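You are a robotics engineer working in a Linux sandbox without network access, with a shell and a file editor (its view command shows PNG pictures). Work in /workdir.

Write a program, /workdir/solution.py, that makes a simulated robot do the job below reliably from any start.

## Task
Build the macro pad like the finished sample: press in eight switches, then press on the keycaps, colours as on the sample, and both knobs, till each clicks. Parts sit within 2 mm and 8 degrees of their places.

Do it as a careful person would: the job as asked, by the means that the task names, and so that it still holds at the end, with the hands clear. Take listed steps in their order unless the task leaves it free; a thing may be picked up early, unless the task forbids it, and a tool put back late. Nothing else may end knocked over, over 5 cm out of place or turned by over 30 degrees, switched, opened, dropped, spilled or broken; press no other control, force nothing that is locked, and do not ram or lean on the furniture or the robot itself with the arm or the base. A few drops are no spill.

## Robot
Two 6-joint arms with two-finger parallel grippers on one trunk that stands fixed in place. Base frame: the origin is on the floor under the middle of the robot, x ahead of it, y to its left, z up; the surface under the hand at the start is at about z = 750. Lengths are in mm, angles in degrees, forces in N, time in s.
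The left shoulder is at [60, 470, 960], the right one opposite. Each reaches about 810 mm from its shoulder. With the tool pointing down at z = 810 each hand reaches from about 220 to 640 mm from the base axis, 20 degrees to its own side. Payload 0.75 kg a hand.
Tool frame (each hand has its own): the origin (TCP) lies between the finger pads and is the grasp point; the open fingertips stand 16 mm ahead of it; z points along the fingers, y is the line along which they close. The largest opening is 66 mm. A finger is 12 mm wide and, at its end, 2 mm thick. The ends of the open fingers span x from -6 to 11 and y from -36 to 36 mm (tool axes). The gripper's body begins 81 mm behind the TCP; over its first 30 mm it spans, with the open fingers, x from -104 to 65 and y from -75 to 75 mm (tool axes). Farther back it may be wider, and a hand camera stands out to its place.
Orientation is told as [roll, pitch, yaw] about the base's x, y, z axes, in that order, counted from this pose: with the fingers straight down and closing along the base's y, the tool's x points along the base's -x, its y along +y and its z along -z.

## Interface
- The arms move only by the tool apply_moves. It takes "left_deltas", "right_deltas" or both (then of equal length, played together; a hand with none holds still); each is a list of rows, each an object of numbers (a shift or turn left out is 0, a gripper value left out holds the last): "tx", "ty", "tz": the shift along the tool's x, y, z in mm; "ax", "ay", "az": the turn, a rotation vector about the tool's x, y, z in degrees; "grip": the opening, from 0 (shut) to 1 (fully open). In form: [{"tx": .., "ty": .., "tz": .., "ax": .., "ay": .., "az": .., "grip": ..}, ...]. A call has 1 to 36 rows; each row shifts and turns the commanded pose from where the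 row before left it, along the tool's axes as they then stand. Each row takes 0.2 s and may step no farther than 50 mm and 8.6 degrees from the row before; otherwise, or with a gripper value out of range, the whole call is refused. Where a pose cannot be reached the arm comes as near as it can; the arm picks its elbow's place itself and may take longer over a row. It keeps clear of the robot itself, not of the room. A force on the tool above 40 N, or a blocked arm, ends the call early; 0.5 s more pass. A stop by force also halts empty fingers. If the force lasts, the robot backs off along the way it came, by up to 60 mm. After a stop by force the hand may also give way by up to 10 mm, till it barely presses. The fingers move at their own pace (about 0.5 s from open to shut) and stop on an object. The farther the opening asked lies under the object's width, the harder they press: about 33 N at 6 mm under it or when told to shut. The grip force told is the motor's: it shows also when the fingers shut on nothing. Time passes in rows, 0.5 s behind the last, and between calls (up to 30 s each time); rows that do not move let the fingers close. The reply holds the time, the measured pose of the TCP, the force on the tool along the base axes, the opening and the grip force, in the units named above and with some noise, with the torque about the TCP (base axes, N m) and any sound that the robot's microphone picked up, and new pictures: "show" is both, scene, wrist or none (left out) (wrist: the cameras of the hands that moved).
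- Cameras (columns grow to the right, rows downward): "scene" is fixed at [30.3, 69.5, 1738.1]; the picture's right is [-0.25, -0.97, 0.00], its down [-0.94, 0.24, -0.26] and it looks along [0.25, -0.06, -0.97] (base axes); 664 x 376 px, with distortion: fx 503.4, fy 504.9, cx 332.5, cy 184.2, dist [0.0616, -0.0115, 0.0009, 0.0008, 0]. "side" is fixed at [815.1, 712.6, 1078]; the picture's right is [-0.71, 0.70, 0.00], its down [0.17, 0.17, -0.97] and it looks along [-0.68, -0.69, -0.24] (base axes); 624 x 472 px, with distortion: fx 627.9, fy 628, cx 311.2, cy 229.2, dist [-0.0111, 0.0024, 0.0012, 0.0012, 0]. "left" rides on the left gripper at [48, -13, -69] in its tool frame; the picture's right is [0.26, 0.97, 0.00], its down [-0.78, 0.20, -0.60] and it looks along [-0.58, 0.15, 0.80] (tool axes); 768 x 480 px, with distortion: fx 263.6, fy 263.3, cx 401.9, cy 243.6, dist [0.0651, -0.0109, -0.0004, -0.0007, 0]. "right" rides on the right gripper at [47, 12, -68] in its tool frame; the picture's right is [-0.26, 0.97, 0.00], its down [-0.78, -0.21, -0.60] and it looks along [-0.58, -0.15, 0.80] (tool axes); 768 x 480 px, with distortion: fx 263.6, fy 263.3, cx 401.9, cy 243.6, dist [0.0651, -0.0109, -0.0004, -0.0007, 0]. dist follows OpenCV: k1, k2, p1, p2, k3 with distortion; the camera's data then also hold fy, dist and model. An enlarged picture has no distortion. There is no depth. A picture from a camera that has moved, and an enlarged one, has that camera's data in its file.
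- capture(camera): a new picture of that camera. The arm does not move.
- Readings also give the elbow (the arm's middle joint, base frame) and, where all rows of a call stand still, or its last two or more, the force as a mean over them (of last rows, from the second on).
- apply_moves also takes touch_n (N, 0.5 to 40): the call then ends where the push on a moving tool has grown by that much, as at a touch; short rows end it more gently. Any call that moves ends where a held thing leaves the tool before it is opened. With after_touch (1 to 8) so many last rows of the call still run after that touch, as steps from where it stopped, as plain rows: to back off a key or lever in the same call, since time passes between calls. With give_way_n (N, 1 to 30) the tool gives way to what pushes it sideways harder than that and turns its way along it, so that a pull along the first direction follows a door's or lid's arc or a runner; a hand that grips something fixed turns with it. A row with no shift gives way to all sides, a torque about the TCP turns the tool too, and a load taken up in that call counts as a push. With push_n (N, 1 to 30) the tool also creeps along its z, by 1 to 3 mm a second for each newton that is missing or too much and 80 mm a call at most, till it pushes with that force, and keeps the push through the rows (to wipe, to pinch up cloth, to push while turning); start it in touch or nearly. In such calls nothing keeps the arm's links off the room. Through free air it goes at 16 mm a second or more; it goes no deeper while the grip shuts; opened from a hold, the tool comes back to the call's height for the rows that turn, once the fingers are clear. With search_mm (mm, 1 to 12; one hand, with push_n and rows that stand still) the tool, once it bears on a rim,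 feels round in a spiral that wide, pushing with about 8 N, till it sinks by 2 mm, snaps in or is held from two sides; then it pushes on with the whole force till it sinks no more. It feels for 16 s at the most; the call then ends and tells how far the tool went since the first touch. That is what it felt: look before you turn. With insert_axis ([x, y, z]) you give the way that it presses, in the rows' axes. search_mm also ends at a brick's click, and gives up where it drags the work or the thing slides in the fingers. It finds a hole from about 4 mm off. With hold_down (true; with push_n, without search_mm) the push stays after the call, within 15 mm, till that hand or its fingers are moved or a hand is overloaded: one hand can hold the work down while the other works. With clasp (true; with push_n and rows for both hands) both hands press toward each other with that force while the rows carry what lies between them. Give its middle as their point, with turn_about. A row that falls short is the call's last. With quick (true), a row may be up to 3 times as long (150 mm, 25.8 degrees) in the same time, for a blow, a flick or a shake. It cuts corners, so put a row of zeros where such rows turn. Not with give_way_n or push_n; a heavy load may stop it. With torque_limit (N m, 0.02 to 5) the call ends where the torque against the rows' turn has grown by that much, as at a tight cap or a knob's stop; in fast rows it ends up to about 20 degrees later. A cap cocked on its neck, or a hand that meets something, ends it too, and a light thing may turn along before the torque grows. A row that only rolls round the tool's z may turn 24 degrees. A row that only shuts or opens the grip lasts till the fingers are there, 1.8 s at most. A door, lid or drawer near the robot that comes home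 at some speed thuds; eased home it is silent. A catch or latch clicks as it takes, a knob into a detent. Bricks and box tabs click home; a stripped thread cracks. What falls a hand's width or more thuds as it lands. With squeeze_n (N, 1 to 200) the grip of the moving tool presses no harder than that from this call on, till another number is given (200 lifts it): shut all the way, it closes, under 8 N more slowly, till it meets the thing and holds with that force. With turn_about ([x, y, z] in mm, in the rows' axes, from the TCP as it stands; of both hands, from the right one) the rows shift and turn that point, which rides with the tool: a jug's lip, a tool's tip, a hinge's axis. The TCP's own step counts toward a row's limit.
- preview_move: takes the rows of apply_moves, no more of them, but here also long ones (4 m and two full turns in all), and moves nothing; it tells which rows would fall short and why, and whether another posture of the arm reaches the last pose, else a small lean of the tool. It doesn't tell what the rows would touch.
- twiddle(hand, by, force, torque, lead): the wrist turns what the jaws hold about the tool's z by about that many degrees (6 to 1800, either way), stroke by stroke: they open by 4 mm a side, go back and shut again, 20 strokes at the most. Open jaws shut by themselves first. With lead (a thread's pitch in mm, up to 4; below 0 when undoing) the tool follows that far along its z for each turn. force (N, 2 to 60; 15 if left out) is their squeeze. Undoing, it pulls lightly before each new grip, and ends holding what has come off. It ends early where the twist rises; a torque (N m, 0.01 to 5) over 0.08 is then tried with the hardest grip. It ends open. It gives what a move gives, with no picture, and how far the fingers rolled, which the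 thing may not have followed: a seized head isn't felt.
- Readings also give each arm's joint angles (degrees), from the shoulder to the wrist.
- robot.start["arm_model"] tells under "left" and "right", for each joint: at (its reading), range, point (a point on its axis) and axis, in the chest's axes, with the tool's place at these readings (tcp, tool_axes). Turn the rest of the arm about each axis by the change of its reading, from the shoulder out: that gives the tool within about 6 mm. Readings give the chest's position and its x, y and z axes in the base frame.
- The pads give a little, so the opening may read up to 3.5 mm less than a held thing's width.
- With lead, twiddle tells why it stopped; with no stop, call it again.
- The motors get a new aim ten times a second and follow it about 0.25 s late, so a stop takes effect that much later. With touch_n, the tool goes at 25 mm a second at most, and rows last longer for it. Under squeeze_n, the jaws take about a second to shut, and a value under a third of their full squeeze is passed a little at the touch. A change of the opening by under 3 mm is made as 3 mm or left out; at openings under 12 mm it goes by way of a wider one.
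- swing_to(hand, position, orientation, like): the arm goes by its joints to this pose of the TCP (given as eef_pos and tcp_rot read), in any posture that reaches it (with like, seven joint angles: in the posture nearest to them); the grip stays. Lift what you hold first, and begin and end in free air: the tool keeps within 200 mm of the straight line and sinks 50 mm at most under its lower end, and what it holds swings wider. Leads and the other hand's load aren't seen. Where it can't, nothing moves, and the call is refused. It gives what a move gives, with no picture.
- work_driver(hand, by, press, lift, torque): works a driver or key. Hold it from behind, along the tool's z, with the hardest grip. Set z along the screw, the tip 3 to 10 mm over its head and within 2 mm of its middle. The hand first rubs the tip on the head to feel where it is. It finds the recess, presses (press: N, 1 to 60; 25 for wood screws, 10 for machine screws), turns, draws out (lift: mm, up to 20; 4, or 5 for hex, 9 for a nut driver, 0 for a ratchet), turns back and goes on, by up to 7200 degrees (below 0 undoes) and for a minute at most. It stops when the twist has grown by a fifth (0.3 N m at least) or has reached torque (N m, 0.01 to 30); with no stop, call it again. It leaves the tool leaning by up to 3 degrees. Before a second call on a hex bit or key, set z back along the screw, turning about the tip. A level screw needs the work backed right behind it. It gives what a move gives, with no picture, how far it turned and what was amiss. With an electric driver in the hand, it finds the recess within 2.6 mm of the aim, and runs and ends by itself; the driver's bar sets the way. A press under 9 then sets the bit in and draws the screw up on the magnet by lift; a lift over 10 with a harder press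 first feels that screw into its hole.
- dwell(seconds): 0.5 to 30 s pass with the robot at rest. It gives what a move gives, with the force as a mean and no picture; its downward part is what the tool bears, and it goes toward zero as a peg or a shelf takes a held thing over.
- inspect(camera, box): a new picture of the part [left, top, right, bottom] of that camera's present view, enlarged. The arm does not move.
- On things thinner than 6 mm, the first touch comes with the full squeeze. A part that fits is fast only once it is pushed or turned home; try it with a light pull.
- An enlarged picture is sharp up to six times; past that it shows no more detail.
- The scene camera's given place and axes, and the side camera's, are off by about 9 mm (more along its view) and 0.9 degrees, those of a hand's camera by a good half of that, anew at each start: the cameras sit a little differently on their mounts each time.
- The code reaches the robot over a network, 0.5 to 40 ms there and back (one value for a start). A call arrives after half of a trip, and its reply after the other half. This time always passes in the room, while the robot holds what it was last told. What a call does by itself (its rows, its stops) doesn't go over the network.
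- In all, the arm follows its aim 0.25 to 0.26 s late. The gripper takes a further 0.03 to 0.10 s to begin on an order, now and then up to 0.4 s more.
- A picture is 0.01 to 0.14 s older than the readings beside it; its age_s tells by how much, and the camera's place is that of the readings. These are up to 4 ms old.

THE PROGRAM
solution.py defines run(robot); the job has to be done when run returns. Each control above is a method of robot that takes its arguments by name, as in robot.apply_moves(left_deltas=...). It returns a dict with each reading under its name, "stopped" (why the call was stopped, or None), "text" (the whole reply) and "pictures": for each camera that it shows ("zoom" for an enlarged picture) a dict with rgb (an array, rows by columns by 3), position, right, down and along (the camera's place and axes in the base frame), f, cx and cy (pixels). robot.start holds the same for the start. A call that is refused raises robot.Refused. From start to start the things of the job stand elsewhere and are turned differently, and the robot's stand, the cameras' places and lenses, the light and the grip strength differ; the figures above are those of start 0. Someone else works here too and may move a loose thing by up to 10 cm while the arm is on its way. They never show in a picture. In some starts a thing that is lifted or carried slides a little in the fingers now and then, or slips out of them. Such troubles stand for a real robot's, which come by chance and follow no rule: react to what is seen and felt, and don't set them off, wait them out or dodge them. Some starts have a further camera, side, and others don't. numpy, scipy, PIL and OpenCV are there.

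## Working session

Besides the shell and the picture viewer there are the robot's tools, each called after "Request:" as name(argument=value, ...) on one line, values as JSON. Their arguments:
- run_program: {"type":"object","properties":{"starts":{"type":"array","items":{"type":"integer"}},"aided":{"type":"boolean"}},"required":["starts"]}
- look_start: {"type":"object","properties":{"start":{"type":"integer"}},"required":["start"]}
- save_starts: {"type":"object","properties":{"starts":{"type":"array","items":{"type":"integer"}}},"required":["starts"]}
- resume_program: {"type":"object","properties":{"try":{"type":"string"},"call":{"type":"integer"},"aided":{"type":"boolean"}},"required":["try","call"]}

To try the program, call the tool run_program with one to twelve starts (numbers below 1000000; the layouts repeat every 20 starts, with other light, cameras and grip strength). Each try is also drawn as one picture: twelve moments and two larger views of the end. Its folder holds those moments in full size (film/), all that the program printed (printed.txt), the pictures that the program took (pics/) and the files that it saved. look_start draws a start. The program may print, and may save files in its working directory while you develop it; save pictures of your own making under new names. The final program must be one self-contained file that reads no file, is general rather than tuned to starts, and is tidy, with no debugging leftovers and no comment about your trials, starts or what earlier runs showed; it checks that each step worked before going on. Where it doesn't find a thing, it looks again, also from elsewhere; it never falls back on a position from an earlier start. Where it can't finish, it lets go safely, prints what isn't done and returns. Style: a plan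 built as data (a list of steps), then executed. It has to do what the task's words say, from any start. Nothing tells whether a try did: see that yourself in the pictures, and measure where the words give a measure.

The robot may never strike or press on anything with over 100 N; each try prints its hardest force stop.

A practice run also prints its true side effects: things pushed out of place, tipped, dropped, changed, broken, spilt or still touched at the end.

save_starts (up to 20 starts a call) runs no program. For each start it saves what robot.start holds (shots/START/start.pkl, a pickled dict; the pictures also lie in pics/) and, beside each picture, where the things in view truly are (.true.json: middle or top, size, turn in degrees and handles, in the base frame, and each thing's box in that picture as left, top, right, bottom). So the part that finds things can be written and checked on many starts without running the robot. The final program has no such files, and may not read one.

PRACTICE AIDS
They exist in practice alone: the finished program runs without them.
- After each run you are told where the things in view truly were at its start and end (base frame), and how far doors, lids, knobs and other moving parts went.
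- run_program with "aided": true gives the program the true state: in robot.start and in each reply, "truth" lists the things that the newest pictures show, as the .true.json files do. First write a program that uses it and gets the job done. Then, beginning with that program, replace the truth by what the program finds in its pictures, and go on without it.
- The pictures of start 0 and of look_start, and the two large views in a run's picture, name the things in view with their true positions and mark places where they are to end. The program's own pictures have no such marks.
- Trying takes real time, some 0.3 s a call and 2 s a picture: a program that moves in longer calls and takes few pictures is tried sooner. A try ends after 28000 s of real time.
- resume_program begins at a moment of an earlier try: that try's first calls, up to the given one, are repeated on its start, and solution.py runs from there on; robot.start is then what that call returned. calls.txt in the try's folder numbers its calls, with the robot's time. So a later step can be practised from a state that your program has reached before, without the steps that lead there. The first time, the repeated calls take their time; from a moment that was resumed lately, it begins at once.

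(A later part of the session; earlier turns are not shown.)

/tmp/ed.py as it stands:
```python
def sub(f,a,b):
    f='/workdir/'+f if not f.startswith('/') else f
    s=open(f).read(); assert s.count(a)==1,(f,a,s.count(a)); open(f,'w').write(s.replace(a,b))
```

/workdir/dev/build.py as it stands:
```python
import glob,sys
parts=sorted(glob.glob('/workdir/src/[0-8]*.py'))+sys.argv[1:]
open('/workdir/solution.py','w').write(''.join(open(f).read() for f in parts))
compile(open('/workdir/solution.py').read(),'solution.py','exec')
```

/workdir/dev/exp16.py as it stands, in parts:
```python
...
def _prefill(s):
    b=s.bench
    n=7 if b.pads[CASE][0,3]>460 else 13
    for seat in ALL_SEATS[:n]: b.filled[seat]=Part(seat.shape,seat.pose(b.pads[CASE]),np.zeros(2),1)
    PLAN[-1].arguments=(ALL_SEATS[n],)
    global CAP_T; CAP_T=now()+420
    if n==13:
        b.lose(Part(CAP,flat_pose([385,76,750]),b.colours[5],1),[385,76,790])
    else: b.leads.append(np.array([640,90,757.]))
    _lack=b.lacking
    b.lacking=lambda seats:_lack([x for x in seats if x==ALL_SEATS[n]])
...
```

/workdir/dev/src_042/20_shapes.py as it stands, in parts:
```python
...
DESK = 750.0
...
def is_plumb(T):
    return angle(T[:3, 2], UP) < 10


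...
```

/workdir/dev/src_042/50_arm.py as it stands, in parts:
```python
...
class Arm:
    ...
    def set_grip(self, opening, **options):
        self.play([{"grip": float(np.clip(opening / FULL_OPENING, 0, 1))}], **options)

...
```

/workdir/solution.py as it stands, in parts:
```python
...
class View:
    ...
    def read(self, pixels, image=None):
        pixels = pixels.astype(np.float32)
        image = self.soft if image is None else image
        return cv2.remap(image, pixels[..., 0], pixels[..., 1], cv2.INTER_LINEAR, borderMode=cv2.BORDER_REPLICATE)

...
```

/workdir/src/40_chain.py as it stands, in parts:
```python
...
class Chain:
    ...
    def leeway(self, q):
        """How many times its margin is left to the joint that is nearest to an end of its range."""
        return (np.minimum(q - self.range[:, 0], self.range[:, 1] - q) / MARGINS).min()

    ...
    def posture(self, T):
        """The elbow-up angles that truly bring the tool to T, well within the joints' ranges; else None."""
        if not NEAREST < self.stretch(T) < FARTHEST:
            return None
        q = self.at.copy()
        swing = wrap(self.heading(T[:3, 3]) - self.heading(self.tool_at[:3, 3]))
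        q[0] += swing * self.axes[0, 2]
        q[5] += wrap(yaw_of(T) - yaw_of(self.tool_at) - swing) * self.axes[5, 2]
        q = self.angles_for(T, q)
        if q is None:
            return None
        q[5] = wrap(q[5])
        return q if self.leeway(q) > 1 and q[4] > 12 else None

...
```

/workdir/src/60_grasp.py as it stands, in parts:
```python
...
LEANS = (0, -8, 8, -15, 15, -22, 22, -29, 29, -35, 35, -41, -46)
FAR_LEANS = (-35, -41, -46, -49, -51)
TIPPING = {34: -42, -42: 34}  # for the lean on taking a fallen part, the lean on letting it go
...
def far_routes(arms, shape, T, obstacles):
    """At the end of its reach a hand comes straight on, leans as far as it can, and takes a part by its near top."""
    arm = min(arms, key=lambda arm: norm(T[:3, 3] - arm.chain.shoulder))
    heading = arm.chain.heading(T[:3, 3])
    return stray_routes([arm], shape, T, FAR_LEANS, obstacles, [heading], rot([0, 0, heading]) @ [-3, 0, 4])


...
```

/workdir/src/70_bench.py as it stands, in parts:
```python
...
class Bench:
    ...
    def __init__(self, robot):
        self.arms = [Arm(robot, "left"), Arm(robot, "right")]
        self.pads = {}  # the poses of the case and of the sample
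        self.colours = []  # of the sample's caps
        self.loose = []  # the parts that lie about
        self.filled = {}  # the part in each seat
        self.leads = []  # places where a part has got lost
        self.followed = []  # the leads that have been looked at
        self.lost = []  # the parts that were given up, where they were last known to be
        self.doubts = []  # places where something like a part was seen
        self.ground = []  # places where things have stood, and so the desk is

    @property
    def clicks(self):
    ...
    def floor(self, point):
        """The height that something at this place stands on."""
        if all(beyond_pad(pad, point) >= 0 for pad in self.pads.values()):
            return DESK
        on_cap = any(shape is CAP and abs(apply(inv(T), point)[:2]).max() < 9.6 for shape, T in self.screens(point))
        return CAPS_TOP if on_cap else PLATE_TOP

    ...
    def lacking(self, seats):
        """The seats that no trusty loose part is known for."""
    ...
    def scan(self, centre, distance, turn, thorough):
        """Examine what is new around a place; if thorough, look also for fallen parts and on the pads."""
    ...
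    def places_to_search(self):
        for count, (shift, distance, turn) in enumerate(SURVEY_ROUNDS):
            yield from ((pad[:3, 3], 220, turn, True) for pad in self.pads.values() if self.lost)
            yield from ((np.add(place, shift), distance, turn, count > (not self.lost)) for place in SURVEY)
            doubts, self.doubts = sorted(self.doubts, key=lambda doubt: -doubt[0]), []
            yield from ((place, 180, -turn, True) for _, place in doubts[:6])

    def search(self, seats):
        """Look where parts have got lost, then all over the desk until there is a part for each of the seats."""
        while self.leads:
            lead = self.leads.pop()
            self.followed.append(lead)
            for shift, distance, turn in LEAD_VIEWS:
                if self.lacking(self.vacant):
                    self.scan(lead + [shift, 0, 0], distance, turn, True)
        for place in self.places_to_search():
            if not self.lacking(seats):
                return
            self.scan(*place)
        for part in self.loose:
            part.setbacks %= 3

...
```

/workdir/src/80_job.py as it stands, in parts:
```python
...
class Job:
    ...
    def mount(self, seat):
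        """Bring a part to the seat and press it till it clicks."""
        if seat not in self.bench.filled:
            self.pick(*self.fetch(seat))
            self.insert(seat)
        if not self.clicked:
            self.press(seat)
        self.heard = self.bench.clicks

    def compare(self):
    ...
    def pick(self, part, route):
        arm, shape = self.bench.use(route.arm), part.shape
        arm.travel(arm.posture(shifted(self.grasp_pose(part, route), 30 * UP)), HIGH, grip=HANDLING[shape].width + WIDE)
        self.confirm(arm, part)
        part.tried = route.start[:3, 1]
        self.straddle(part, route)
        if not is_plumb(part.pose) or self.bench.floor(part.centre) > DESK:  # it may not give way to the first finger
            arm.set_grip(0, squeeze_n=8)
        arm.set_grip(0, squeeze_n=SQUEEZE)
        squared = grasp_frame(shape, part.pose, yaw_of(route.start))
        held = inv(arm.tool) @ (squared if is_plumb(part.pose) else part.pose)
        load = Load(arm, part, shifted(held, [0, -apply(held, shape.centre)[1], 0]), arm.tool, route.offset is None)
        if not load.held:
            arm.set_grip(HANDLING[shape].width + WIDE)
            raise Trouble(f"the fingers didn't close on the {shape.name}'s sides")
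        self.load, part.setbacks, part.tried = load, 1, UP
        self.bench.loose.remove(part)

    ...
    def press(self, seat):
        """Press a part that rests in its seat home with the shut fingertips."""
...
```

```bash
cd /workdir && cat > /tmp/e.py <<'EOF'
from ed import sub
sub('src/40_chain.py','self.leeway(q) > 1 and','self.leeway(q) > 0.6 and')
sub('src/60_grasp.py','@ [-3, 0, 4])','@ [2, 0, 2])')
sub('src/60_grasp.py','FAR_LEANS = (-35, -41, -46, -49, -51)','FAR_LEANS = (-35, -41, -46, -48, -50)')
sub('src/60_grasp.py','''comes straight on, leans as far as it can, and takes a part by its near top."""''','''comes straight on, however the part is turned, and leans as far as it can."""''')
sub('src/80_job.py','''        if not is_plumb(part.pose) or self.bench.floor(part.centre) > DESK:  # it may not give way to the first finger
            arm.set_grip(0, squeeze_n=8)
''','''        if route.offset is not None or not is_plumb(part.pose) or self.bench.floor(part.centre) > DESK:
            arm.set_grip(0, squeeze_n=8)  # gently, as it may not give way to the first finger
''')
sub('src/70_bench.py','''        self.ground = []  # places where things have stood, and so the desk is
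''','''        self.ground = []  # places where things have stood, and so the desk is
        self.in_vain = 0  # how often the whole desk was searched in vain since a part was last mounted
''')
sub('src/70_bench.py','''        for place in self.places_to_search():
            if not self.lacking(seats):
                return
            self.scan(*place)
''','''        for place in self.places_to_search() if self.in_vain < 2 else ():
            if not self.lacking(seats):
                return
            self.scan(*place)
        self.in_vain += 1
''')
sub('src/80_job.py','''            self.press(seat)
        self.heard = self.bench.clicks
''','''            self.press(seat)
        self.heard, self.bench.in_vain = self.bench.clicks, 0
''')
EOF
PYTHONPATH=dev python3 /tmp/e.py && sed -n '/def search/,/def see(/p' src/70_bench.py; sed -i 's/CAP_T=now()+420/CAP_T=now()+130/; s/CAP_R=8/CAP_R=2/' dev/exp16.py; python3 dev/build.py dev/dbg.py dev/trace.py dev/exp16.py; python3 dev/sm2.py 3 0.6 043_start2001:23-26,29,32
```

```text
    def search(self, seats):
        """Look where parts have got lost, then all over the desk until there is a part for each of the seats."""
        while self.leads:
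            lead = self.leads.pop()
            self.followed.append(lead)
            for shift, distance, turn in LEAD_VIEWS:
                if self.lacking(self.vacant):
                    self.scan(lead + [shift, 0, 0], distance, turn, True)
        for place in self.places_to_search() if self.in_vain < 2 else ():
            if not self.lacking(seats):
                return
            self.scan(*place)
        self.in_vain += 1
        for part in self.loose:
            part.setbacks %= 3

    def see(self, arm, shape, guesses, blockers=(), reach=3.0, depths=(0,)):
```

View /workdir/dev/o.png

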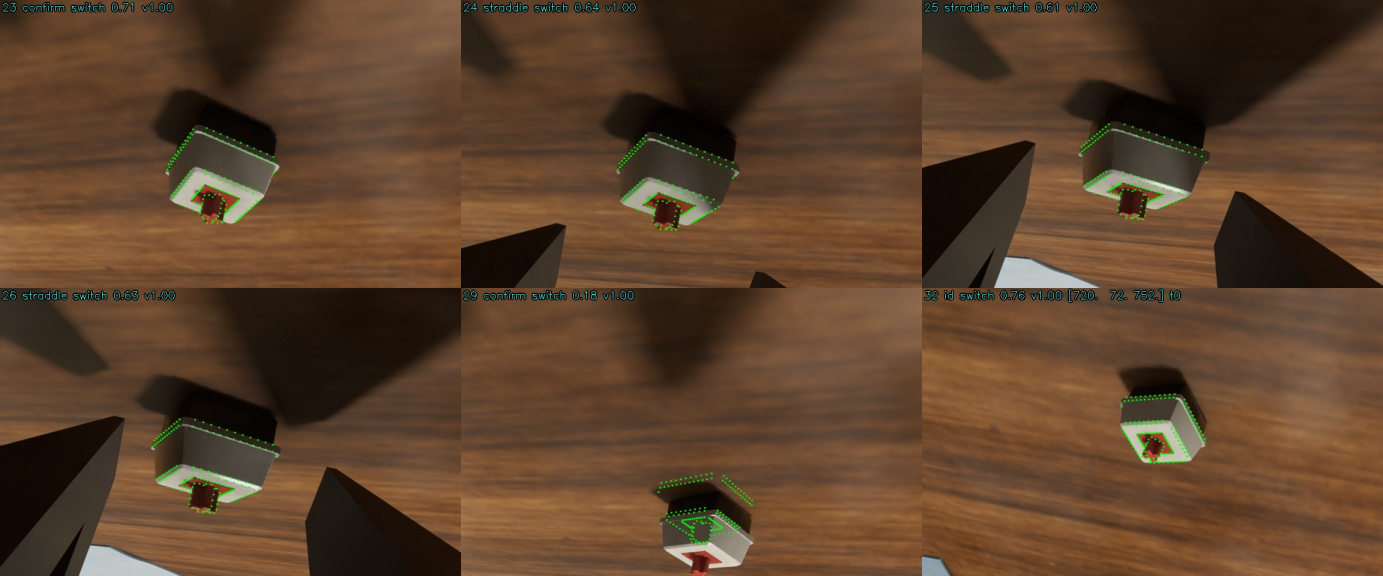

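Request:
resume_program(try="042_start2001", call=644)

```text
start 2001: the program ran to its end; ended at 862 s after 130 calls; force stops 0; side effects: none; picture: runs/045_start2001/film.png
truly, at the start (base frame, mm): macro pad case middle [505.0, 42.0, 765.0], turned -92.0 degrees; key switch middle [609.0, 232.0, 758.0], turned -176.0 degrees; red blank keycap middle [468.0, -247.0, 755.0], turned -120.0 degrees; key switch middle [596.0, -28.0, 758.0], turned -116.0 degrees; white blank keycap middle [474.0, -291.0, 755.0], turned 139.0 degrees; key switch middle [422.0, 10.0, 758.0], turned -102.0 degrees; teal blank keycap middle [420.0, -297.0, 755.0], turned 58.0 degrees; key switch middle [332.0, 64.0, 758.0], turned -79.0 degrees; yellow blank keycap middle [414.0, 69.0, 755.0], turned -178.0 degrees; key switch middle [604.0, 112.0, 758.0], turned -44.0 degrees; teal blank keycap middle [395.0, -191.0, 760.0], turned 143.0 degrees; key switch middle [375.0, -83.0, 763.0], turned 36.0 degrees; yellow blank keycap middle [376.0, 156.0, 755.0], turned 47.0 degrees; key switch middle [484.0, 322.0, 758.0], turned 123.0 degrees; white blank keycap middle [385.0, 7.0, 755.0], turned 132.0 degrees; key switch middle [345.0, 105.0, 758.0], turned 170.0 degrees
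truly, at the end (base frame, mm): macro pad case middle [505.0, 43.0, 765.0], turned -92.0 degrees; key switch middle [533.0, 87.0, 771.0], turned 88.0 degrees; red blank keycap middle [468.0, -247.0, 755.0], turned -120.0 degrees; key switch middle [532.0, 49.0, 771.0], turned 178.0 degrees; white blank keycap middle [474.0, -291.0, 755.0], turned 139.0 degrees; key switch middle [478.0, 31.0, 771.0], turned 178.0 degrees; teal blank keycap middle [420.0, -297.0, 755.0], turned 58.0 degrees; key switch middle [479.0, 88.0, 771.0], turned 178.0 degrees; yellow blank keycap middle [414.0, 69.0, 755.0], turned -178.0 degrees; key switch middle [532.0, 30.0, 771.0], turned -2.0 degrees; teal blank keycap middle [394.0, -187.0, 760.0], turned 145.0 degrees; key switch middle [533.0, 68.0, 771.0], turned -1.0 degrees; yellow blank keycap middle [376.0, 156.0, 755.0], turned 47.0 degrees; key switch middle [478.0, 50.0, 771.0], turned 178.0 degrees; white blank keycap middle [385.0, 7.0, 755.0], turned 132.0 degrees; key switch middle [479.0, 69.0, 771.0], turned -92.0 degrees
```

```bash
cd /workdir && cut -c1-150 runs/045_start2001/log.txt | grep -E "^(PICK|PUT|mount|INSERT|PRESS|The|Not|END)|held|!!"; python3 dev/build.py && awk 'length>120' solution.py; cp solution.py dev/final_046.py; rm -rf dev/src_046; cp -r src dev/src_046; diff dev/final_042.py solution.py | grep '^[<>]' | cut -c1-150
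```

```text
PICK switch [688.7  76.6 752.8] yaw 45 tilt 0 by left lean -50 yaw -32 strain 43.4 t 779.2 call 64
   held 14.2 [-0.2 -0.1 -1.6] t 791.2
PUT [447. 122. 774.] lean 50 part [453.  125.  755.2] yaw 17 tilt 1 t 791.2
PICK switch [458.8 127.  752.2] yaw 28 tilt 0 by left lean 29 yaw 118 strain 27.9 t 804.3 call 85
   held 14.5 [ 0.5  0.  -0.2] t 821.8
INSERT switch 8 t 821.8
PRESS switch 8 t 846.1
   !! 856.3 ['heard: snap'] None [537.  38. 794.]
The macro pad is built.
END t 862.3 calls 127 clicks 1
< RESTING_TILTS = {SWITCH: (80, 104, 139, 180), CAP: (101, 180), KNOB: (90, 180)}
> RESTING_TILTS = {SWITCH: (80, 104, 139, 180), CAP: (101, 142, 180), KNOB: (90, 142, 180)}
<     """Poses of a part that is seen at a point and lies on its side or upside down."""
>     """Poses of a part that is seen at a point and lies on its side or upside down, maybe leaning on something."""
<         for yaw in range(0, period, 15 if shape is KNOB else 30):
>         for yaw in range(0, period, 15 if shape is KNOB and tilt == 90 else 30):
<         return q if self.leeway(q) > 1 and q[4] > 20 else None
>         return q if self.leeway(q) > 0.6 and q[4] > 12 else None
> FAR_LEANS = (-35, -41, -46, -48, -50)
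<     lane: np.ndarray = None  # the pose of the pad between whose rows of caps the part lies
>     offset: np.ndarray = None  # of the grasp from the part's middle, if it can't be taken squarely by its sides
< def grasp_frame(shape, T, yaw, lane=None):
> def grasp_frame(shape, T, yaw, offset=None):
<     Between a pad's rows of caps the jaws close along the rows, however the part is turned.
>     A frame with an offset keeps the yaw, however the part is turned.
<     if lane is not None:
<         x, y, z = apply(inv(lane), foot)
<         return flat_pose(apply(lane, [x, np.clip(y, -7, 7), z]), yaw + wrap(yaw_of(lane) + 90 - yaw, 180))
>     if offset is not None:
>         return flat_pose(foot + offset, yaw)
< def all_sides(shape, T, lane=None):
<     step = 180 if lane is not None else 30 if shape is KNOB else 90
<     return [grasp_frame(shape, T, yaw_of(T) + yaw, lane) for yaw in range(0, 360, step)]
> def all_sides(shape, T):
>     return [grasp_frame(shape, T, yaw_of(T) + yaw) for yaw in range(0, 360, 30 if shape is KNOB else 90)]
< def stray_routes(arms, shape, T, leans, obstacles, lane=None):
> def stray_routes(arms, shape, T, leans, obstacles, yaws=(), offset=None):
>     starts = [grasp_frame(shape, T, yaw, offset) for yaw in yaws] or all_sides(shape, T)
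<                     + 60 * abs(T[:3, 2] @ start[:3, 1]), arm, lean, start, None, lane)
<               for arm, start, lean in itertools.product(arms, all_sides(shape, T, lane), leans)]
>                     + 60 * abs(T[:3, 2] @ start[:3, 1]), arm, lean, start, None, offset)
>               for arm, start, lean in itertools.product(arms, starts, leans)]
> def lane_routes(arms, shape, T, pad, obstacles):
>     """Between a pad's rows of caps the jaws have to close along the rows, and not too near to either."""
>     y = apply(inv(pad) @ T, shape.centre)[1]
>     yaws = [yaw_of(pad) - 90, yaw_of(pad) + 90]
>     return stray_routes(arms, shape, T, LEANS, obstacles, yaws, (np.clip(y, -6.5, 6.5) - y) * pad[:3, 1])
> 
> 
> def far_routes(arms, shape, T, obstacles):
>     """At the end of its reach a hand comes straight on, however the part is turned, and leans as far as it can."""
>     arm = min(arms, key=lambda arm: norm(T[:3, 3] - arm.chain.shoulder))
>     heading = arm.chain.heading(T[:3, 3])
>     return stray_routes([arm], shape, T, FAR_LEANS, obstacles, [heading], rot([0, 0, heading]) @ [2, 0, 2])
> 
> 
>         self.in_vain = 0  # how often the whole desk was searched in vain since a part was last mounted
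<         if known or self.belongs_to_pad(part) or shape is CAP and lettering(view, fit.pose) > 0.045:
>         if known or self.belongs_to_pad(part):
>             return
>         odd = np.linalg.norm(self.colours - part.colour, axis=1).min() > (SAME_COLOUR if floor == DESK else 0.33)
>         if shape is CAP and (odd or lettering(view, fit.pose) > 0.045):
<             part.setbacks = max([old.setbacks for old in self.lost if norm(old.centre - part.centre) < 10], default=0)
>             part.setbacks = max([0] + [old.setbacks for old in self.lost if norm((old.centre - part.centre)[:2]) < 13])
<         for place in self.places_to_search():
>         for place in self.places_to_search() if self.in_vain < 2 else ():
>         self.in_vain += 1
<         self.heard = self.bench.clicks
>         self.heard, self.bench.in_vain = self.bench.clicks, 0
>             if not np.isfinite(easiest(starts)):
>                 self.tip_over(part)
>                 continue
<         carrying = stray_routes(bench.arms, shape, part.pose, LEANS, obstacles, bench.lane(part.centre))
>         if bench.lane(part.centre) is None:
>             carrying = (stray_routes(bench.arms, shape, part.pose, LEANS, obstacles)
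>                         or far_routes(bench.arms, shape, part.pose, obstacles))
>         else:
>             carrying = lane_routes(bench.arms, shape, part.pose, bench.lane(part.centre), obstacles)
<             T = flat_pose(spot + 3 * UP, yaw) @ hold(shape, TIPPING.get(route.lean, route.lean))
>             T = flat_pose(spot + 4 * UP, yaw) @ hold(shape, TIPPING.get(route.lean, route.lean))
<         T = grasp_frame(part.shape, part.pose, yaw_of(route.start), route.lane) @ hold(part.shape, route.lean)
>         T = grasp_frame(part.shape, part.pose, yaw_of(route.start), route.offset) @ hold(part.shape, route.lean)
<         if not is_plumb(part.pose) or self.bench.floor(part.centre) > DESK:  # it may not give way to the first finger
<             arm.set_grip(0, squeeze_n=8)
>         if route.offset is not None or not is_plumb(part.pose) or self.bench.floor(part.centre) > DESK:
>             arm.set_grip(0, squeeze_n=8)  # gently, as it may not give way to the first finger
<         load = Load(arm, part, shifted(held, [0, -apply(held, shape.centre)[1], 0]), arm.tool, route.lane is None)
>         load = Load(arm, part, shifted(held, [0, -apply(held, shape.centre)[1], 0]), arm.tool, route.offset is None)
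```

```bash
cd /workdir; cmp solution.py dev/final_046.py && echo same; wc solution.py; python3 -c "import ast;ast.parse(open('solution.py').read())"
```

```text
same
  2255  13387 108616 solution.py
```

Request:
run_program(starts=[3012,3013,3014,3015,3016,3017,3018,3019,3020,3021])

```text
start 3012: the program ran to its end; ended at 962 s after 814 calls; force stops 0; side effects: none; picture: runs/046_start3012/film.png
truly, at the start (base frame, mm): macro pad case middle [318.0, 114.0, 765.0], turned 40.0 degrees; key switch middle [293.0, 242.0, 758.0], turned -72.0 degrees; red blank keycap middle [424.0, 157.0, 755.0], turned -173.0 degrees; key switch middle [290.0, 345.0, 758.0], turned 13.0 degrees; white blank keycap middle [253.0, -125.0, 760.0], turned -132.0 degrees; key switch middle [447.0, 101.0, 758.0], turned 117.0 degrees; teal blank keycap middle [289.0, -80.0, 760.0], turned -13.0 degrees; key switch middle [539.0, 224.0, 758.0], turned -119.0 degrees; yellow blank keycap middle [426.0, 60.0, 755.0], turned -159.0 degrees; key switch middle [473.0, 232.0, 758.0], turned 54.0 degrees; teal blank keycap middle [339.0, -202.0, 755.0], turned 115.0 degrees; key switch middle [264.0, 409.0, 758.0], turned 70.0 degrees; yellow blank keycap middle [226.0, -221.0, 755.0], turned 79.0 degrees; key switch middle [409.0, 219.0, 758.0], turned 73.0 degrees; white blank keycap middle [331.0, -87.0, 759.0], turned -87.0 degrees; key switch middle [307.0, 417.0, 758.0], turned -140.0 degrees
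truly, at the end (base frame, mm): macro pad case middle [316.0, 117.0, 765.0], turned 40.0 degrees; key switch middle [299.0, 67.0, 771.0], turned -49.0 degrees; red blank keycap middle [343.0, 104.0, 779.0], turned -140.0 degrees; key switch middle [279.0, 121.0, 771.0], turned 40.0 degrees; white blank keycap middle [328.0, 92.0, 779.0], turned 130.0 degrees; key switch middle [308.0, 145.0, 771.0], turned 40.0 degrees; teal blank keycap middle [294.0, 133.0, 779.0], turned -50.0 degrees; key switch middle [294.0, 133.0, 771.0], turned -139.0 degrees; yellow blank keycap middle [314.0, 80.0, 779.0], turned -140.0 degrees; key switch middle [328.0, 92.0, 771.0], turned 40.0 degrees; teal blank keycap middle [299.0, 67.0, 779.0], turned 40.0 degrees; key switch middle [264.0, 109.0, 771.0], turned 40.0 degrees; yellow blank keycap middle [308.0, 145.0, 779.0], turned -50.0 degrees; key switch middle [314.0, 80.0, 771.0], turned 40.0 degrees; white blank keycap middle [279.0, 121.0, 779.0], turned -140.0 degrees; key switch middle [343.0, 104.0, 771.0], turned -140.0 degrees
press home switch 2: the switch isn't where it was seen
The macro pad is built.

start 3013: the program ran to its end; ended at 1174 s after 982 calls; force stops 0; side effects: none; picture: runs/046_start3013/film.png
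truly, at the start (base frame, mm): macro pad case middle [462.0, 51.0, 765.0], turned -86.0 degrees; key switch middle [379.0, 140.0, 758.0], turned 69.0 degrees; red blank keycap middle [357.0, 14.0, 755.0], turned -11.0 degrees; key switch middle [347.0, 385.0, 758.0], turned 81.0 degrees; white blank keycap middle [339.0, 122.0, 755.0], turned -107.0 degrees; key switch middle [576.0, 193.0, 758.0], turned -117.0 degrees; teal blank keycap middle [334.0, -195.0, 760.0], turned -176.0 degrees; key switch middle [327.0, 333.0, 758.0], turned 179.0 degrees; yellow blank keycap middle [366.0, 54.0, 755.0], turned -104.0 degrees; key switch middle [464.0, 170.0, 758.0], turned 33.0 degrees; teal blank keycap middle [369.0, -122.0, 760.0], turned -71.0 degrees; key switch middle [555.0, 273.0, 758.0], turned -91.0 degrees; yellow blank keycap middle [274.0, 15.0, 755.0], turned 52.0 degrees; key switch middle [417.0, 370.0, 758.0], turned 106.0 degrees; white blank keycap middle [319.0, 35.0, 755.0], turned -154.0 degrees; key switch middle [278.0, 97.0, 758.0], turned 87.0 degrees
truly, at the end (base frame, mm): macro pad case middle [458.0, 58.0, 765.0], turned -87.0 degrees; key switch middle [432.0, 44.0, 771.0], turned 94.0 degrees; red blank keycap middle [432.0, 44.0, 779.0], turned -176.0 degrees; key switch middle [485.0, 66.0, 771.0], turned -177.0 degrees; white blank keycap middle [484.0, 85.0, 779.0], turned 4.0 degrees; key switch middle [486.0, 47.0, 771.0], turned -177.0 degrees; teal blank keycap middle [485.0, 66.0, 779.0], turned 94.0 degrees; key switch middle [429.0, 101.0, 771.0], turned -177.0 degrees; yellow blank keycap middle [430.0, 82.0, 779.0], turned -86.0 degrees; key switch middle [483.0, 104.0, 771.0], turned 93.0 degrees; teal blank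 keycap middle [429.0, 101.0, 779.0], turned -85.0 degrees; key switch middle [431.0, 63.0, 771.0], turned -87.0 degrees; yellow blank keycap middle [486.0, 47.0, 779.0], turned 94.0 degrees; key switch middle [484.0, 85.0, 771.0], turned -87.0 degrees; white blank keycap middle [431.0, 63.0, 779.0], turned 95.0 degrees; key switch middle [430.0, 82.0, 771.0], turned 4.0 degrees
press home switch 6: the part doesn't sit in switch 6
The macro pad is built.

start 3014: the program ran to its end; ended at 915 s after 787 calls; force stops 0; side effects: none; picture: runs/046_start3014/film.png
truly, at the start (base frame, mm): macro pad case middle [417.0, 91.0, 765.0], turned -90.0 degrees; key switch middle [482.0, 187.0, 758.0], turned -102.0 degrees; red blank keycap middle [318.0, -115.0, 759.0], turned -57.0 degrees; key switch middle [313.0, 208.0, 758.0], turned -106.0 degrees; white blank keycap middle [275.0, 51.0, 755.0], turned -49.0 degrees; key switch middle [309.0, 303.0, 758.0], turned 58.0 degrees; teal blank keycap middle [363.0, -198.0, 755.0], turned -52.0 degrees; key switch middle [256.0, 239.0, 758.0], turned 58.0 degrees; yellow blank keycap middle [228.0, -70.0, 760.0], turned 17.0 degrees; key switch middle [474.0, 293.0, 758.0], turned -106.0 degrees; teal blank keycap middle [311.0, -225.0, 760.0], turned -108.0 degrees; key switch middle [305.0, 369.0, 758.0], turned 130.0 degrees; yellow blank keycap middle [277.0, -82.0, 760.0], turned 98.0 degrees; key switch middle [315.0, 146.0, 758.0], turned 18.0 degrees; white blank keycap middle [317.0, -9.0, 755.0], turned 133.0 degrees; key switch middle [559.0, 147.0, 759.0], turned -44.0 degrees
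truly, at the end (base frame, mm): macro pad case middle [414.0, 95.0, 765.0], turned -90.0 degrees; key switch middle [387.0, 102.0, 771.0], turned 180.0 degrees; red blank keycap middle [441.0, 140.0, 779.0], turned 90.0 degrees; key switch middle [387.0, 121.0, 771.0], turned -91.0 degrees; white blank keycap middle [441.0, 121.0, 779.0], turned 1.0 degrees; key switch middle [441.0, 101.0, 771.0], turned 89.0 degrees; teal blank keycap middle [441.0, 101.0, 779.0], turned 179.0 degrees; key switch middle [387.0, 140.0, 771.0], turned 90.0 degrees; yellow blank keycap middle [387.0, 121.0, 779.0], turned 90.0 degrees; key switch middle [387.0, 83.0, 771.0], turned -90.0 degrees; teal blank keycap middle [387.0, 140.0, 779.0], turned -90.0 degrees; key switch middle [441.0, 121.0, 771.0], turned 180.0 degrees; yellow blank keycap middle [441.0, 82.0, 779.0], turned 90.0 degrees; key switch middle [441.0, 140.0, 771.0], turned 90.0 degrees; white blank keycap middle [387.0, 102.0, 779.0], turned -180.0 degrees; key switch middle [441.0, 82.0, 771.0], turned -90.0 degrees
The macro pad is built.

start 3015: the program ran to its end; ended at 1213 s after 992 calls; force stops 0; side effects: none; picture: runs/046_start3015/film.png
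truly, at the start (base frame, mm): macro pad case middle [516.0, 142.0, 765.0], turned -99.0 degrees; key switch middle [545.0, 322.0, 758.0], turned -177.0 degrees; red blank keycap middle [430.0, 48.0, 755.0], turned 99.0 degrees; key switch middle [699.0, 213.0, 758.0], turned 159.0 degrees; white blank keycap middle [414.0, 126.0, 755.0], turned 70.0 degrees; key switch middle [363.0, 125.0, 758.0], turned 23.0 degrees; teal blank keycap middle [381.0, 70.0, 755.0], turned -98.0 degrees; key switch middle [384.0, 290.0, 758.0], turned 30.0 degrees; yellow blank keycap middle [467.0, -189.0, 755.0], turned 30.0 degrees; key switch middle [480.0, 461.0, 758.0], turned -120.0 degrees; teal blank keycap middle [415.0, -204.0, 755.0], turned -122.0 degrees; key switch middle [337.0, 163.0, 758.0], turned 18.0 degrees; yellow blank keycap middle [374.0, -133.0, 760.0], turned 167.0 degrees; key switch middle [343.0, 299.0, 758.0], turned -111.0 degrees; white blank keycap middle [352.0, 205.0, 755.0], turned -88.0 degrees; key switch middle [650.0, 312.0, 758.0], turned -18.0 degrees
truly, at the end (base frame, mm): macro pad case middle [518.0, 142.0, 765.0], turned -99.0 degrees; key switch middle [489.0, 135.0, 771.0], turned -99.0 degrees; red blank keycap middle [551.0, 183.0, 779.0], turned -8.0 degrees; key switch middle [543.0, 126.0, 771.0], turned 81.0 degrees; white blank keycap middle [492.0, 153.0, 779.0], turned -9.0 degrees; key switch middle [492.0, 153.0, 771.0], turned 81.0 degrees; teal blank keycap middle [498.0, 191.0, 779.0], turned -8.0 degrees; key switch middle [548.0, 164.0, 771.0], turned 171.0 degrees; yellow blank keycap middle [543.0, 126.0, 779.0], turned 171.0 degrees; key switch middle [551.0, 183.0, 771.0], turned -99.0 degrees; teal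 blank keycap middle [545.0, 145.0, 779.0], turned -9.0 degrees; key switch middle [495.0, 172.0, 771.0], turned 81.0 degrees; yellow blank keycap middle [495.0, 172.0, 779.0], turned -99.0 degrees; key switch middle [498.0, 191.0, 771.0], turned -99.0 degrees; white blank keycap middle [548.0, 164.0, 779.0], turned -9.0 degrees; key switch middle [545.0, 145.0, 771.0], turned -98.0 degrees
press home switch 1: the switch isn't where it was seen
press home switch 5: the part doesn't sit in switch 5
The macro pad is built.

start 3016: the program ran to its end; ended at 927 s after 809 calls; force stops 0; side effects: none; picture: runs/046_start3016/film.png
truly, at the start (base frame, mm): macro pad case middle [435.0, 153.0, 765.0], turned -87.0 degrees; key switch middle [289.0, 282.0, 758.0], turned 155.0 degrees; red blank keycap middle [415.0, -173.0, 755.0], turned -151.0 degrees; key switch middle [536.0, 336.0, 758.0], turned -92.0 degrees; white blank keycap middle [293.0, 186.0, 755.0], turned -120.0 degrees; key switch middle [274.0, 423.0, 758.0], turned 32.0 degrees; teal blank keycap middle [338.0, -83.0, 760.0], turned 83.0 degrees; key switch middle [273.0, 481.0, 758.0], turned -158.0 degrees; yellow blank keycap middle [394.0, 264.0, 755.0], turned 29.0 degrees; key switch middle [348.0, 236.0, 758.0], turned -157.0 degrees; teal blank keycap middle [407.0, -132.0, 755.0], turned -145.0 degrees; key switch middle [356.0, 465.0, 758.0], turned 13.0 degrees; yellow blank keycap middle [332.0, 121.0, 755.0], turned 100.0 degrees; key switch middle [480.0, 349.0, 758.0], turned -173.0 degrees; white blank keycap middle [332.0, 301.0, 755.0], turned -140.0 degrees; key switch middle [513.0, 146.0, 758.0], turned -145.0 degrees
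truly, at the end (base frame, mm): macro pad case middle [430.0, 157.0, 765.0], turned -87.0 degrees; key switch middle [404.0, 143.0, 771.0], turned 93.0 degrees; red blank keycap middle [455.0, 203.0, 779.0], turned -87.0 degrees; key switch middle [402.0, 181.0, 771.0], turned -177.0 degrees; white blank keycap middle [403.0, 162.0, 779.0], turned -87.0 degrees; key switch middle [403.0, 162.0, 771.0], turned 94.0 degrees; teal blank keycap middle [457.0, 165.0, 779.0], turned -177.0 degrees; key switch middle [455.0, 203.0, 771.0], turned -87.0 degrees; yellow blank keycap middle [458.0, 146.0, 779.0], turned 93.0 degrees; key switch middle [456.0, 184.0, 771.0], turned -87.0 degrees; teal blank keycap middle [401.0, 200.0, 779.0], turned 93.0 degrees; key switch middle [401.0, 200.0, 771.0], turned 3.0 degrees; yellow blank keycap middle [402.0, 181.0, 779.0], turned -176.0 degrees; key switch middle [458.0, 146.0, 771.0], turned -88.0 degrees; white blank keycap middle [456.0, 184.0, 779.0], turned -88.0 degrees; key switch middle [457.0, 165.0, 771.0], turned -87.0 degrees
press home switch 1: something is under the left hand's fingers
press home switch 3: the switch isn't seen between the fingers
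The macro pad is built.

start 3017: the program ran to its end; ended at 1047 s after 851 calls; force stops 0; side effects: none; picture: runs/046_start3017/film.png
truly, at the start (base frame, mm): macro pad case middle [495.0, 80.0, 765.0], turned -90.0 degrees; key switch middle [579.0, 317.0, 758.0], turned -129.0 degrees; red blank keycap middle [363.0, -262.0, 755.0], turned -49.0 degrees; key switch middle [332.0, 285.0, 758.0], turned -38.0 degrees; white blank keycap middle [409.0, -268.0, 755.0], turned -9.0 degrees; key switch middle [567.0, 86.0, 758.0], turned -173.0 degrees; teal blank keycap middle [416.0, 46.0, 755.0], turned 54.0 degrees; key switch middle [402.0, 263.0, 758.0], turned 12.0 degrees; yellow blank keycap middle [411.0, 104.0, 755.0], turned 36.0 degrees; key switch middle [387.0, 359.0, 758.0], turned 23.0 degrees; teal blank keycap middle [347.0, 48.0, 755.0], turned -169.0 degrees; key switch middle [376.0, 192.0, 758.0], turned -102.0 degrees; yellow blank keycap middle [348.0, -128.0, 760.0], turned 41.0 degrees; key switch middle [352.0, 13.0, 758.0], turned -7.0 degrees; white blank keycap middle [341.0, 89.0, 755.0], turned 180.0 degrees; key switch middle [509.0, 410.0, 758.0], turned -24.0 degrees
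truly, at the end (base frame, mm): macro pad case middle [495.0, 82.0, 765.0], turned -90.0 degrees; key switch middle [468.0, 89.0, 771.0], turned -91.0 degrees; red blank keycap middle [467.0, 70.0, 779.0], turned -90.0 degrees; key switch middle [468.0, 108.0, 771.0], turned 0.0 degrees; white blank keycap middle [522.0, 107.0, 779.0], turned 0.0 degrees; key switch middle [521.0, 69.0, 771.0], turned 90.0 degrees; teal blank keycap middle [522.0, 88.0, 779.0], turned 90.0 degrees; key switch middle [522.0, 126.0, 771.0], turned 90.0 degrees; yellow blank keycap middle [468.0, 108.0, 779.0], turned 90.0 degrees; key switch middle [522.0, 107.0, 771.0], turned 90.0 degrees; teal blank keycap middle [468.0, 127.0, 779.0], turned -90.0 degrees; key switch middle [467.0, 70.0, 771.0], turned 0.0 degrees; yellow blank keycap middle [521.0, 69.0, 779.0], turned -90.0 degrees; key switch middle [468.0, 127.0, 771.0], turned 0.0 degrees; white blank keycap middle [468.0, 89.0, 779.0], turned -89.0 degrees; key switch middle [522.0, 88.0, 771.0], turned -1.0 degrees
press home switch 6: the part doesn't sit in switch 6
The macro pad is built.

start 3018: the program ran to its end; ended at 1224 s after 999 calls; force stops 0; side effects: none; picture: runs/046_start3018/film.png
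truly, at the start (base frame, mm): macro pad case middle [396.0, 164.0, 765.0], turned -92.0 degrees; key switch middle [412.0, 437.0, 758.0], turned -137.0 degrees; red blank keycap middle [239.0, -197.0, 755.0], turned 123.0 degrees; key switch middle [497.0, 38.0, 758.0], turned 146.0 degrees; white blank keycap middle [307.0, -93.0, 760.0], turned 93.0 degrees; key switch middle [263.0, 233.0, 758.0], turned -176.0 degrees; teal blank keycap middle [349.0, -207.0, 755.0], turned -27.0 degrees; key switch middle [248.0, 397.0, 758.0], turned 170.0 degrees; yellow blank keycap middle [274.0, -46.0, 760.0], turned -54.0 degrees; key switch middle [557.0, 328.0, 758.0], turned -124.0 degrees; teal blank keycap middle [300.0, 65.0, 755.0], turned 39.0 degrees; key switch middle [226.0, 61.0, 758.0], turned -137.0 degrees; yellow blank keycap middle [380.0, -155.0, 755.0], turned 60.0 degrees; key switch middle [461.0, 327.0, 758.0], turned 92.0 degrees; white blank keycap middle [338.0, -148.0, 758.0], turned -110.0 degrees; key switch middle [350.0, 510.0, 758.0], turned 60.0 degrees
truly, at the end (base frame, mm): macro pad case middle [395.0, 166.0, 765.0], turned -92.0 degrees; key switch middle [369.0, 193.0, 771.0], turned -92.0 degrees; red blank keycap middle [424.0, 210.0, 779.0], turned 178.0 degrees; key switch middle [421.0, 153.0, 771.0], turned 88.0 degrees; white blank keycap middle [368.0, 174.0, 779.0], turned 87.0 degrees; key switch middle [367.0, 155.0, 771.0], turned -92.0 degrees; teal blank keycap middle [422.0, 172.0, 779.0], turned 88.0 degrees; key switch middle [423.0, 191.0, 771.0], turned 178.0 degrees; yellow blank keycap middle [369.0, 193.0, 779.0], turned -3.0 degrees; key switch middle [370.0, 212.0, 771.0], turned -92.0 degrees; teal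 blank keycap middle [370.0, 212.0, 779.0], turned 87.0 degrees; key switch middle [422.0, 172.0, 771.0], turned -92.0 degrees; yellow blank keycap middle [421.0, 153.0, 779.0], turned 179.0 degrees; key switch middle [368.0, 174.0, 771.0], turned 177.0 degrees; white blank keycap middle [423.0, 191.0, 779.0], turned -92.0 degrees; key switch middle [424.0, 210.0, 771.0], turned 87.0 degrees
press home switch 7: the part sits too deep in the fingers
The macro pad is built.

start 3019: the program ran to its end; ended at 1539 s after 1164 calls; force stops 0; side effects: none; picture: runs/046_start3019/film.png
truly, at the start (base frame, mm): macro pad case middle [396.0, 119.0, 765.0], turned 90.0 degrees; key switch middle [531.0, 359.0, 758.0], turned -11.0 degrees; red blank keycap middle [381.0, -83.0, 759.0], turned -91.0 degrees; key switch middle [295.0, 283.0, 758.0], turned 4.0 degrees; white blank keycap middle [305.0, 194.0, 755.0], turned 4.0 degrees; key switch middle [364.0, 244.0, 758.0], turned -125.0 degrees; teal blank keycap middle [424.0, -199.0, 755.0], turned -151.0 degrees; key switch middle [590.0, 264.0, 758.0], turned 54.0 degrees; yellow blank keycap middle [501.0, 5.0, 755.0], turned 61.0 degrees; key switch middle [538.0, 312.0, 758.0], turned -180.0 degrees; teal blank keycap middle [432.0, -249.0, 755.0], turned 64.0 degrees; key switch middle [395.0, 404.0, 758.0], turned -86.0 degrees; yellow blank keycap middle [335.0, -277.0, 755.0], turned -11.0 degrees; key switch middle [355.0, 20.0, 758.0], turned 68.0 degrees; white blank keycap middle [283.0, 63.0, 755.0], turned -54.0 degrees; key switch middle [399.0, 0.0, 758.0], turned -148.0 degrees
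truly, at the end (base frame, mm): macro pad case middle [393.0, 123.0, 765.0], turned 90.0 degrees; key switch middle [420.0, 78.0, 771.0], turned 1.0 degrees; red blank keycap middle [366.0, 78.0, 779.0], turned 0.0 degrees; key switch middle [366.0, 78.0, 771.0], turned -90.0 degrees; white blank keycap middle [366.0, 97.0, 779.0], turned -89.0 degrees; key switch middle [420.0, 136.0, 771.0], turned -90.0 degrees; teal blank keycap middle [366.0, 116.0, 779.0], turned 1.0 degrees; key switch middle [366.0, 116.0, 771.0], turned 90.0 degrees; yellow blank keycap middle [366.0, 135.0, 779.0], turned 90.0 degrees; key switch middle [420.0, 97.0, 771.0], turned 91.0 degrees; teal blank keycap middle [420.0, 78.0, 779.0], turned -179.0 degrees; key switch middle [420.0, 117.0, 771.0], turned 0.0 degrees; yellow blank keycap middle [420.0, 97.0, 779.0], turned 90.0 degrees; key switch middle [366.0, 135.0, 771.0], turned -90.0 degrees; white blank keycap middle [420.0, 117.0, 779.0], turned 0.0 degrees; key switch middle [366.0, 97.0, 771.0], turned -90.0 degrees
press home switch 1: something is in the left hand's way
press home switch 6: the switch isn't where it was seen
press home switch 6: the part sits too deep in the fingers
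press home switch 7: the switch isn't where it was seen
press home switch 8: the part sits too deep in the fingers
The macro pad is built.

start 3020: the program ran to its end; ended at 894 s after 721 calls; force stops 0; side effects: none; picture: runs/046_start3020/film.png
truly, at the start (base frame, mm): macro pad case middle [411.0, 113.0, 765.0], turned -81.0 degrees; key switch middle [257.0, 90.0, 758.0], turned 14.0 degrees; red blank keycap middle [359.0, -159.0, 755.0], turned 97.0 degrees; key switch middle [248.0, 283.0, 758.0], turned -62.0 degrees; white blank keycap middle [293.0, -94.0, 760.0], turned -177.0 degrees; key switch middle [467.0, 324.0, 758.0], turned 106.0 degrees; teal blank keycap middle [286.0, -225.0, 755.0], turned 29.0 degrees; key switch middle [494.0, 133.0, 758.0], turned 38.0 degrees; yellow blank keycap middle [290.0, 239.0, 755.0], turned 11.0 degrees; key switch middle [441.0, 219.0, 758.0], turned 11.0 degrees; teal blank keycap middle [260.0, 46.0, 755.0], turned 175.0 degrees; key switch middle [310.0, 357.0, 758.0], turned 115.0 degrees; yellow blank keycap middle [351.0, -203.0, 755.0], turned -147.0 degrees; key switch middle [256.0, 432.0, 758.0], turned 20.0 degrees; white blank keycap middle [357.0, 214.0, 755.0], turned -72.0 degrees; key switch middle [226.0, 379.0, 758.0], turned 21.0 degrees
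truly, at the end (base frame, mm): macro pad case middle [407.0, 117.0, 765.0], turned -82.0 degrees; key switch middle [377.0, 139.0, 771.0], turned 98.0 degrees; red blank keycap middle [428.0, 165.0, 779.0], turned -171.0 degrees; key switch middle [431.0, 146.0, 771.0], turned 8.0 degrees; white blank keycap middle [431.0, 146.0, 779.0], turned -172.0 degrees; key switch middle [375.0, 158.0, 771.0], turned 97.0 degrees; teal blank keycap middle [433.0, 127.0, 779.0], turned -82.0 degrees; key switch middle [380.0, 120.0, 771.0], turned 98.0 degrees; yellow blank keycap middle [377.0, 139.0, 779.0], turned 99.0 degrees; key switch middle [382.0, 101.0, 771.0], turned -82.0 degrees; teal blank keycap middle [375.0, 158.0, 779.0], turned 98.0 degrees; key switch middle [433.0, 127.0, 771.0], turned -172.0 degrees; yellow blank keycap middle [436.0, 108.0, 779.0], turned 98.0 degrees; key switch middle [428.0, 165.0, 771.0], turned 8.0 degrees; white blank keycap middle [380.0, 120.0, 779.0], turned -172.0 degrees; key switch middle [436.0, 108.0, 771.0], turned 98.0 degrees
The macro pad is built.

start 3021: the program ran to its end; ended at 1329 s after 1039 calls; force stops 0; side effects: none; picture: runs/046_start3021/film.png
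truly, at the start (base frame, mm): macro pad case middle [505.0, 42.0, 765.0], turned -92.0 degrees; key switch middle [609.0, 232.0, 758.0], turned -176.0 degrees; red blank keycap middle [468.0, -247.0, 755.0], turned -120.0 degrees; key switch middle [596.0, -29.0, 758.0], turned -116.0 degrees; white blank keycap middle [474.0, -292.0, 755.0], turned 139.0 degrees; key switch middle [422.0, 10.0, 758.0], turned -102.0 degrees; teal blank keycap middle [420.0, -297.0, 755.0], turned 58.0 degrees; key switch middle [332.0, 64.0, 758.0], turned -79.0 degrees; yellow blank keycap middle [414.0, 69.0, 755.0], turned -178.0 degrees; key switch middle [604.0, 112.0, 758.0], turned -44.0 degrees; teal blank keycap middle [395.0, -191.0, 760.0], turned 143.0 degrees; key switch middle [375.0, -83.0, 763.0], turned 36.0 degrees; yellow blank keycap middle [376.0, 156.0, 755.0], turned 47.0 degrees; key switch middle [484.0, 322.0, 758.0], turned 123.0 degrees; white blank keycap middle [385.0, 7.0, 755.0], turned 132.0 degrees; key switch middle [345.0, 105.0, 758.0], turned 170.0 degrees
truly, at the end (base frame, mm): macro pad case middle [499.0, 49.0, 765.0], turned -92.0 degrees; key switch middle [527.0, 93.0, 771.0], turned 88.0 degrees; red blank keycap middle [471.0, 38.0, 779.0], turned -93.0 degrees; key switch middle [525.0, 36.0, 771.0], turned 179.0 degrees; white blank keycap middle [526.0, 74.0, 779.0], turned 177.0 degrees; key switch middle [471.0, 38.0, 771.0], turned 178.0 degrees; teal blank keycap middle [473.0, 95.0, 779.0], turned 89.0 degrees; key switch middle [472.0, 76.0, 771.0], turned -2.0 degrees; yellow blank keycap middle [472.0, 76.0, 779.0], turned 89.0 degrees; key switch middle [526.0, 74.0, 771.0], turned -91.0 degrees; teal blank keycap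 middle [526.0, 55.0, 779.0], turned 178.0 degrees; key switch middle [526.0, 55.0, 771.0], turned 88.0 degrees; yellow blank keycap middle [525.0, 36.0, 779.0], turned -1.0 degrees; key switch middle [473.0, 95.0, 771.0], turned -2.0 degrees; white blank keycap middle [472.0, 57.0, 779.0], turned 89.0 degrees; key switch middle [472.0, 57.0, 771.0], turned 178.0 degrees
press home switch 2: the switch isn't seen between the fingers
press home switch 6: something is in the left hand's way
press home cap 5: something is in the left hand's way
press home cap 7: cap 7 can't be reached with the part held like this
The macro pad is built.
```

```bash
cd /workdir; cat dev/fin.py; python3 dev/fin.py 046; python3 -c "
from PIL import Image
print(Image.open('dev/o.png').size)"
```

```text
import sys,glob,re,os,json
import numpy as np, cv2
pre=sys.argv[1]
tiles=[]
for d in sorted(glob.glob(f'runs/{pre}_*')):
    pics=sorted(glob.glob(d+'/pics/*_zoom.png'),key=lambda p:int(os.path.basename(p).split('_')[0]))
    last=cv2.resize(cv2.imread(pics[-2]),(400,250),interpolation=cv2.INTER_AREA)
    end=cv2.imread(sorted(glob.glob(d+'/film/*'))[-1])
    h,w=end.shape[:2]
    crop=end[int(.12*h):int(.72*h),int(.22*w):int(.70*w)]
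    crop=cv2.resize(crop,(360,250),interpolation=cv2.INTER_CUBIC)
    t=np.hstack([last,crop]); cv2.putText(t,d[9:],(4,16),0,0.6,(0,255,255),2)
    tiles.append(t)
while len(tiles)%2: tiles.append(tiles[0]*0)
cv2.imwrite('dev/o.png',np.vstack([np.hstack(tiles[i:i+2]) for i in range(0,len(tiles),2)]))
(1520, 1250)
```

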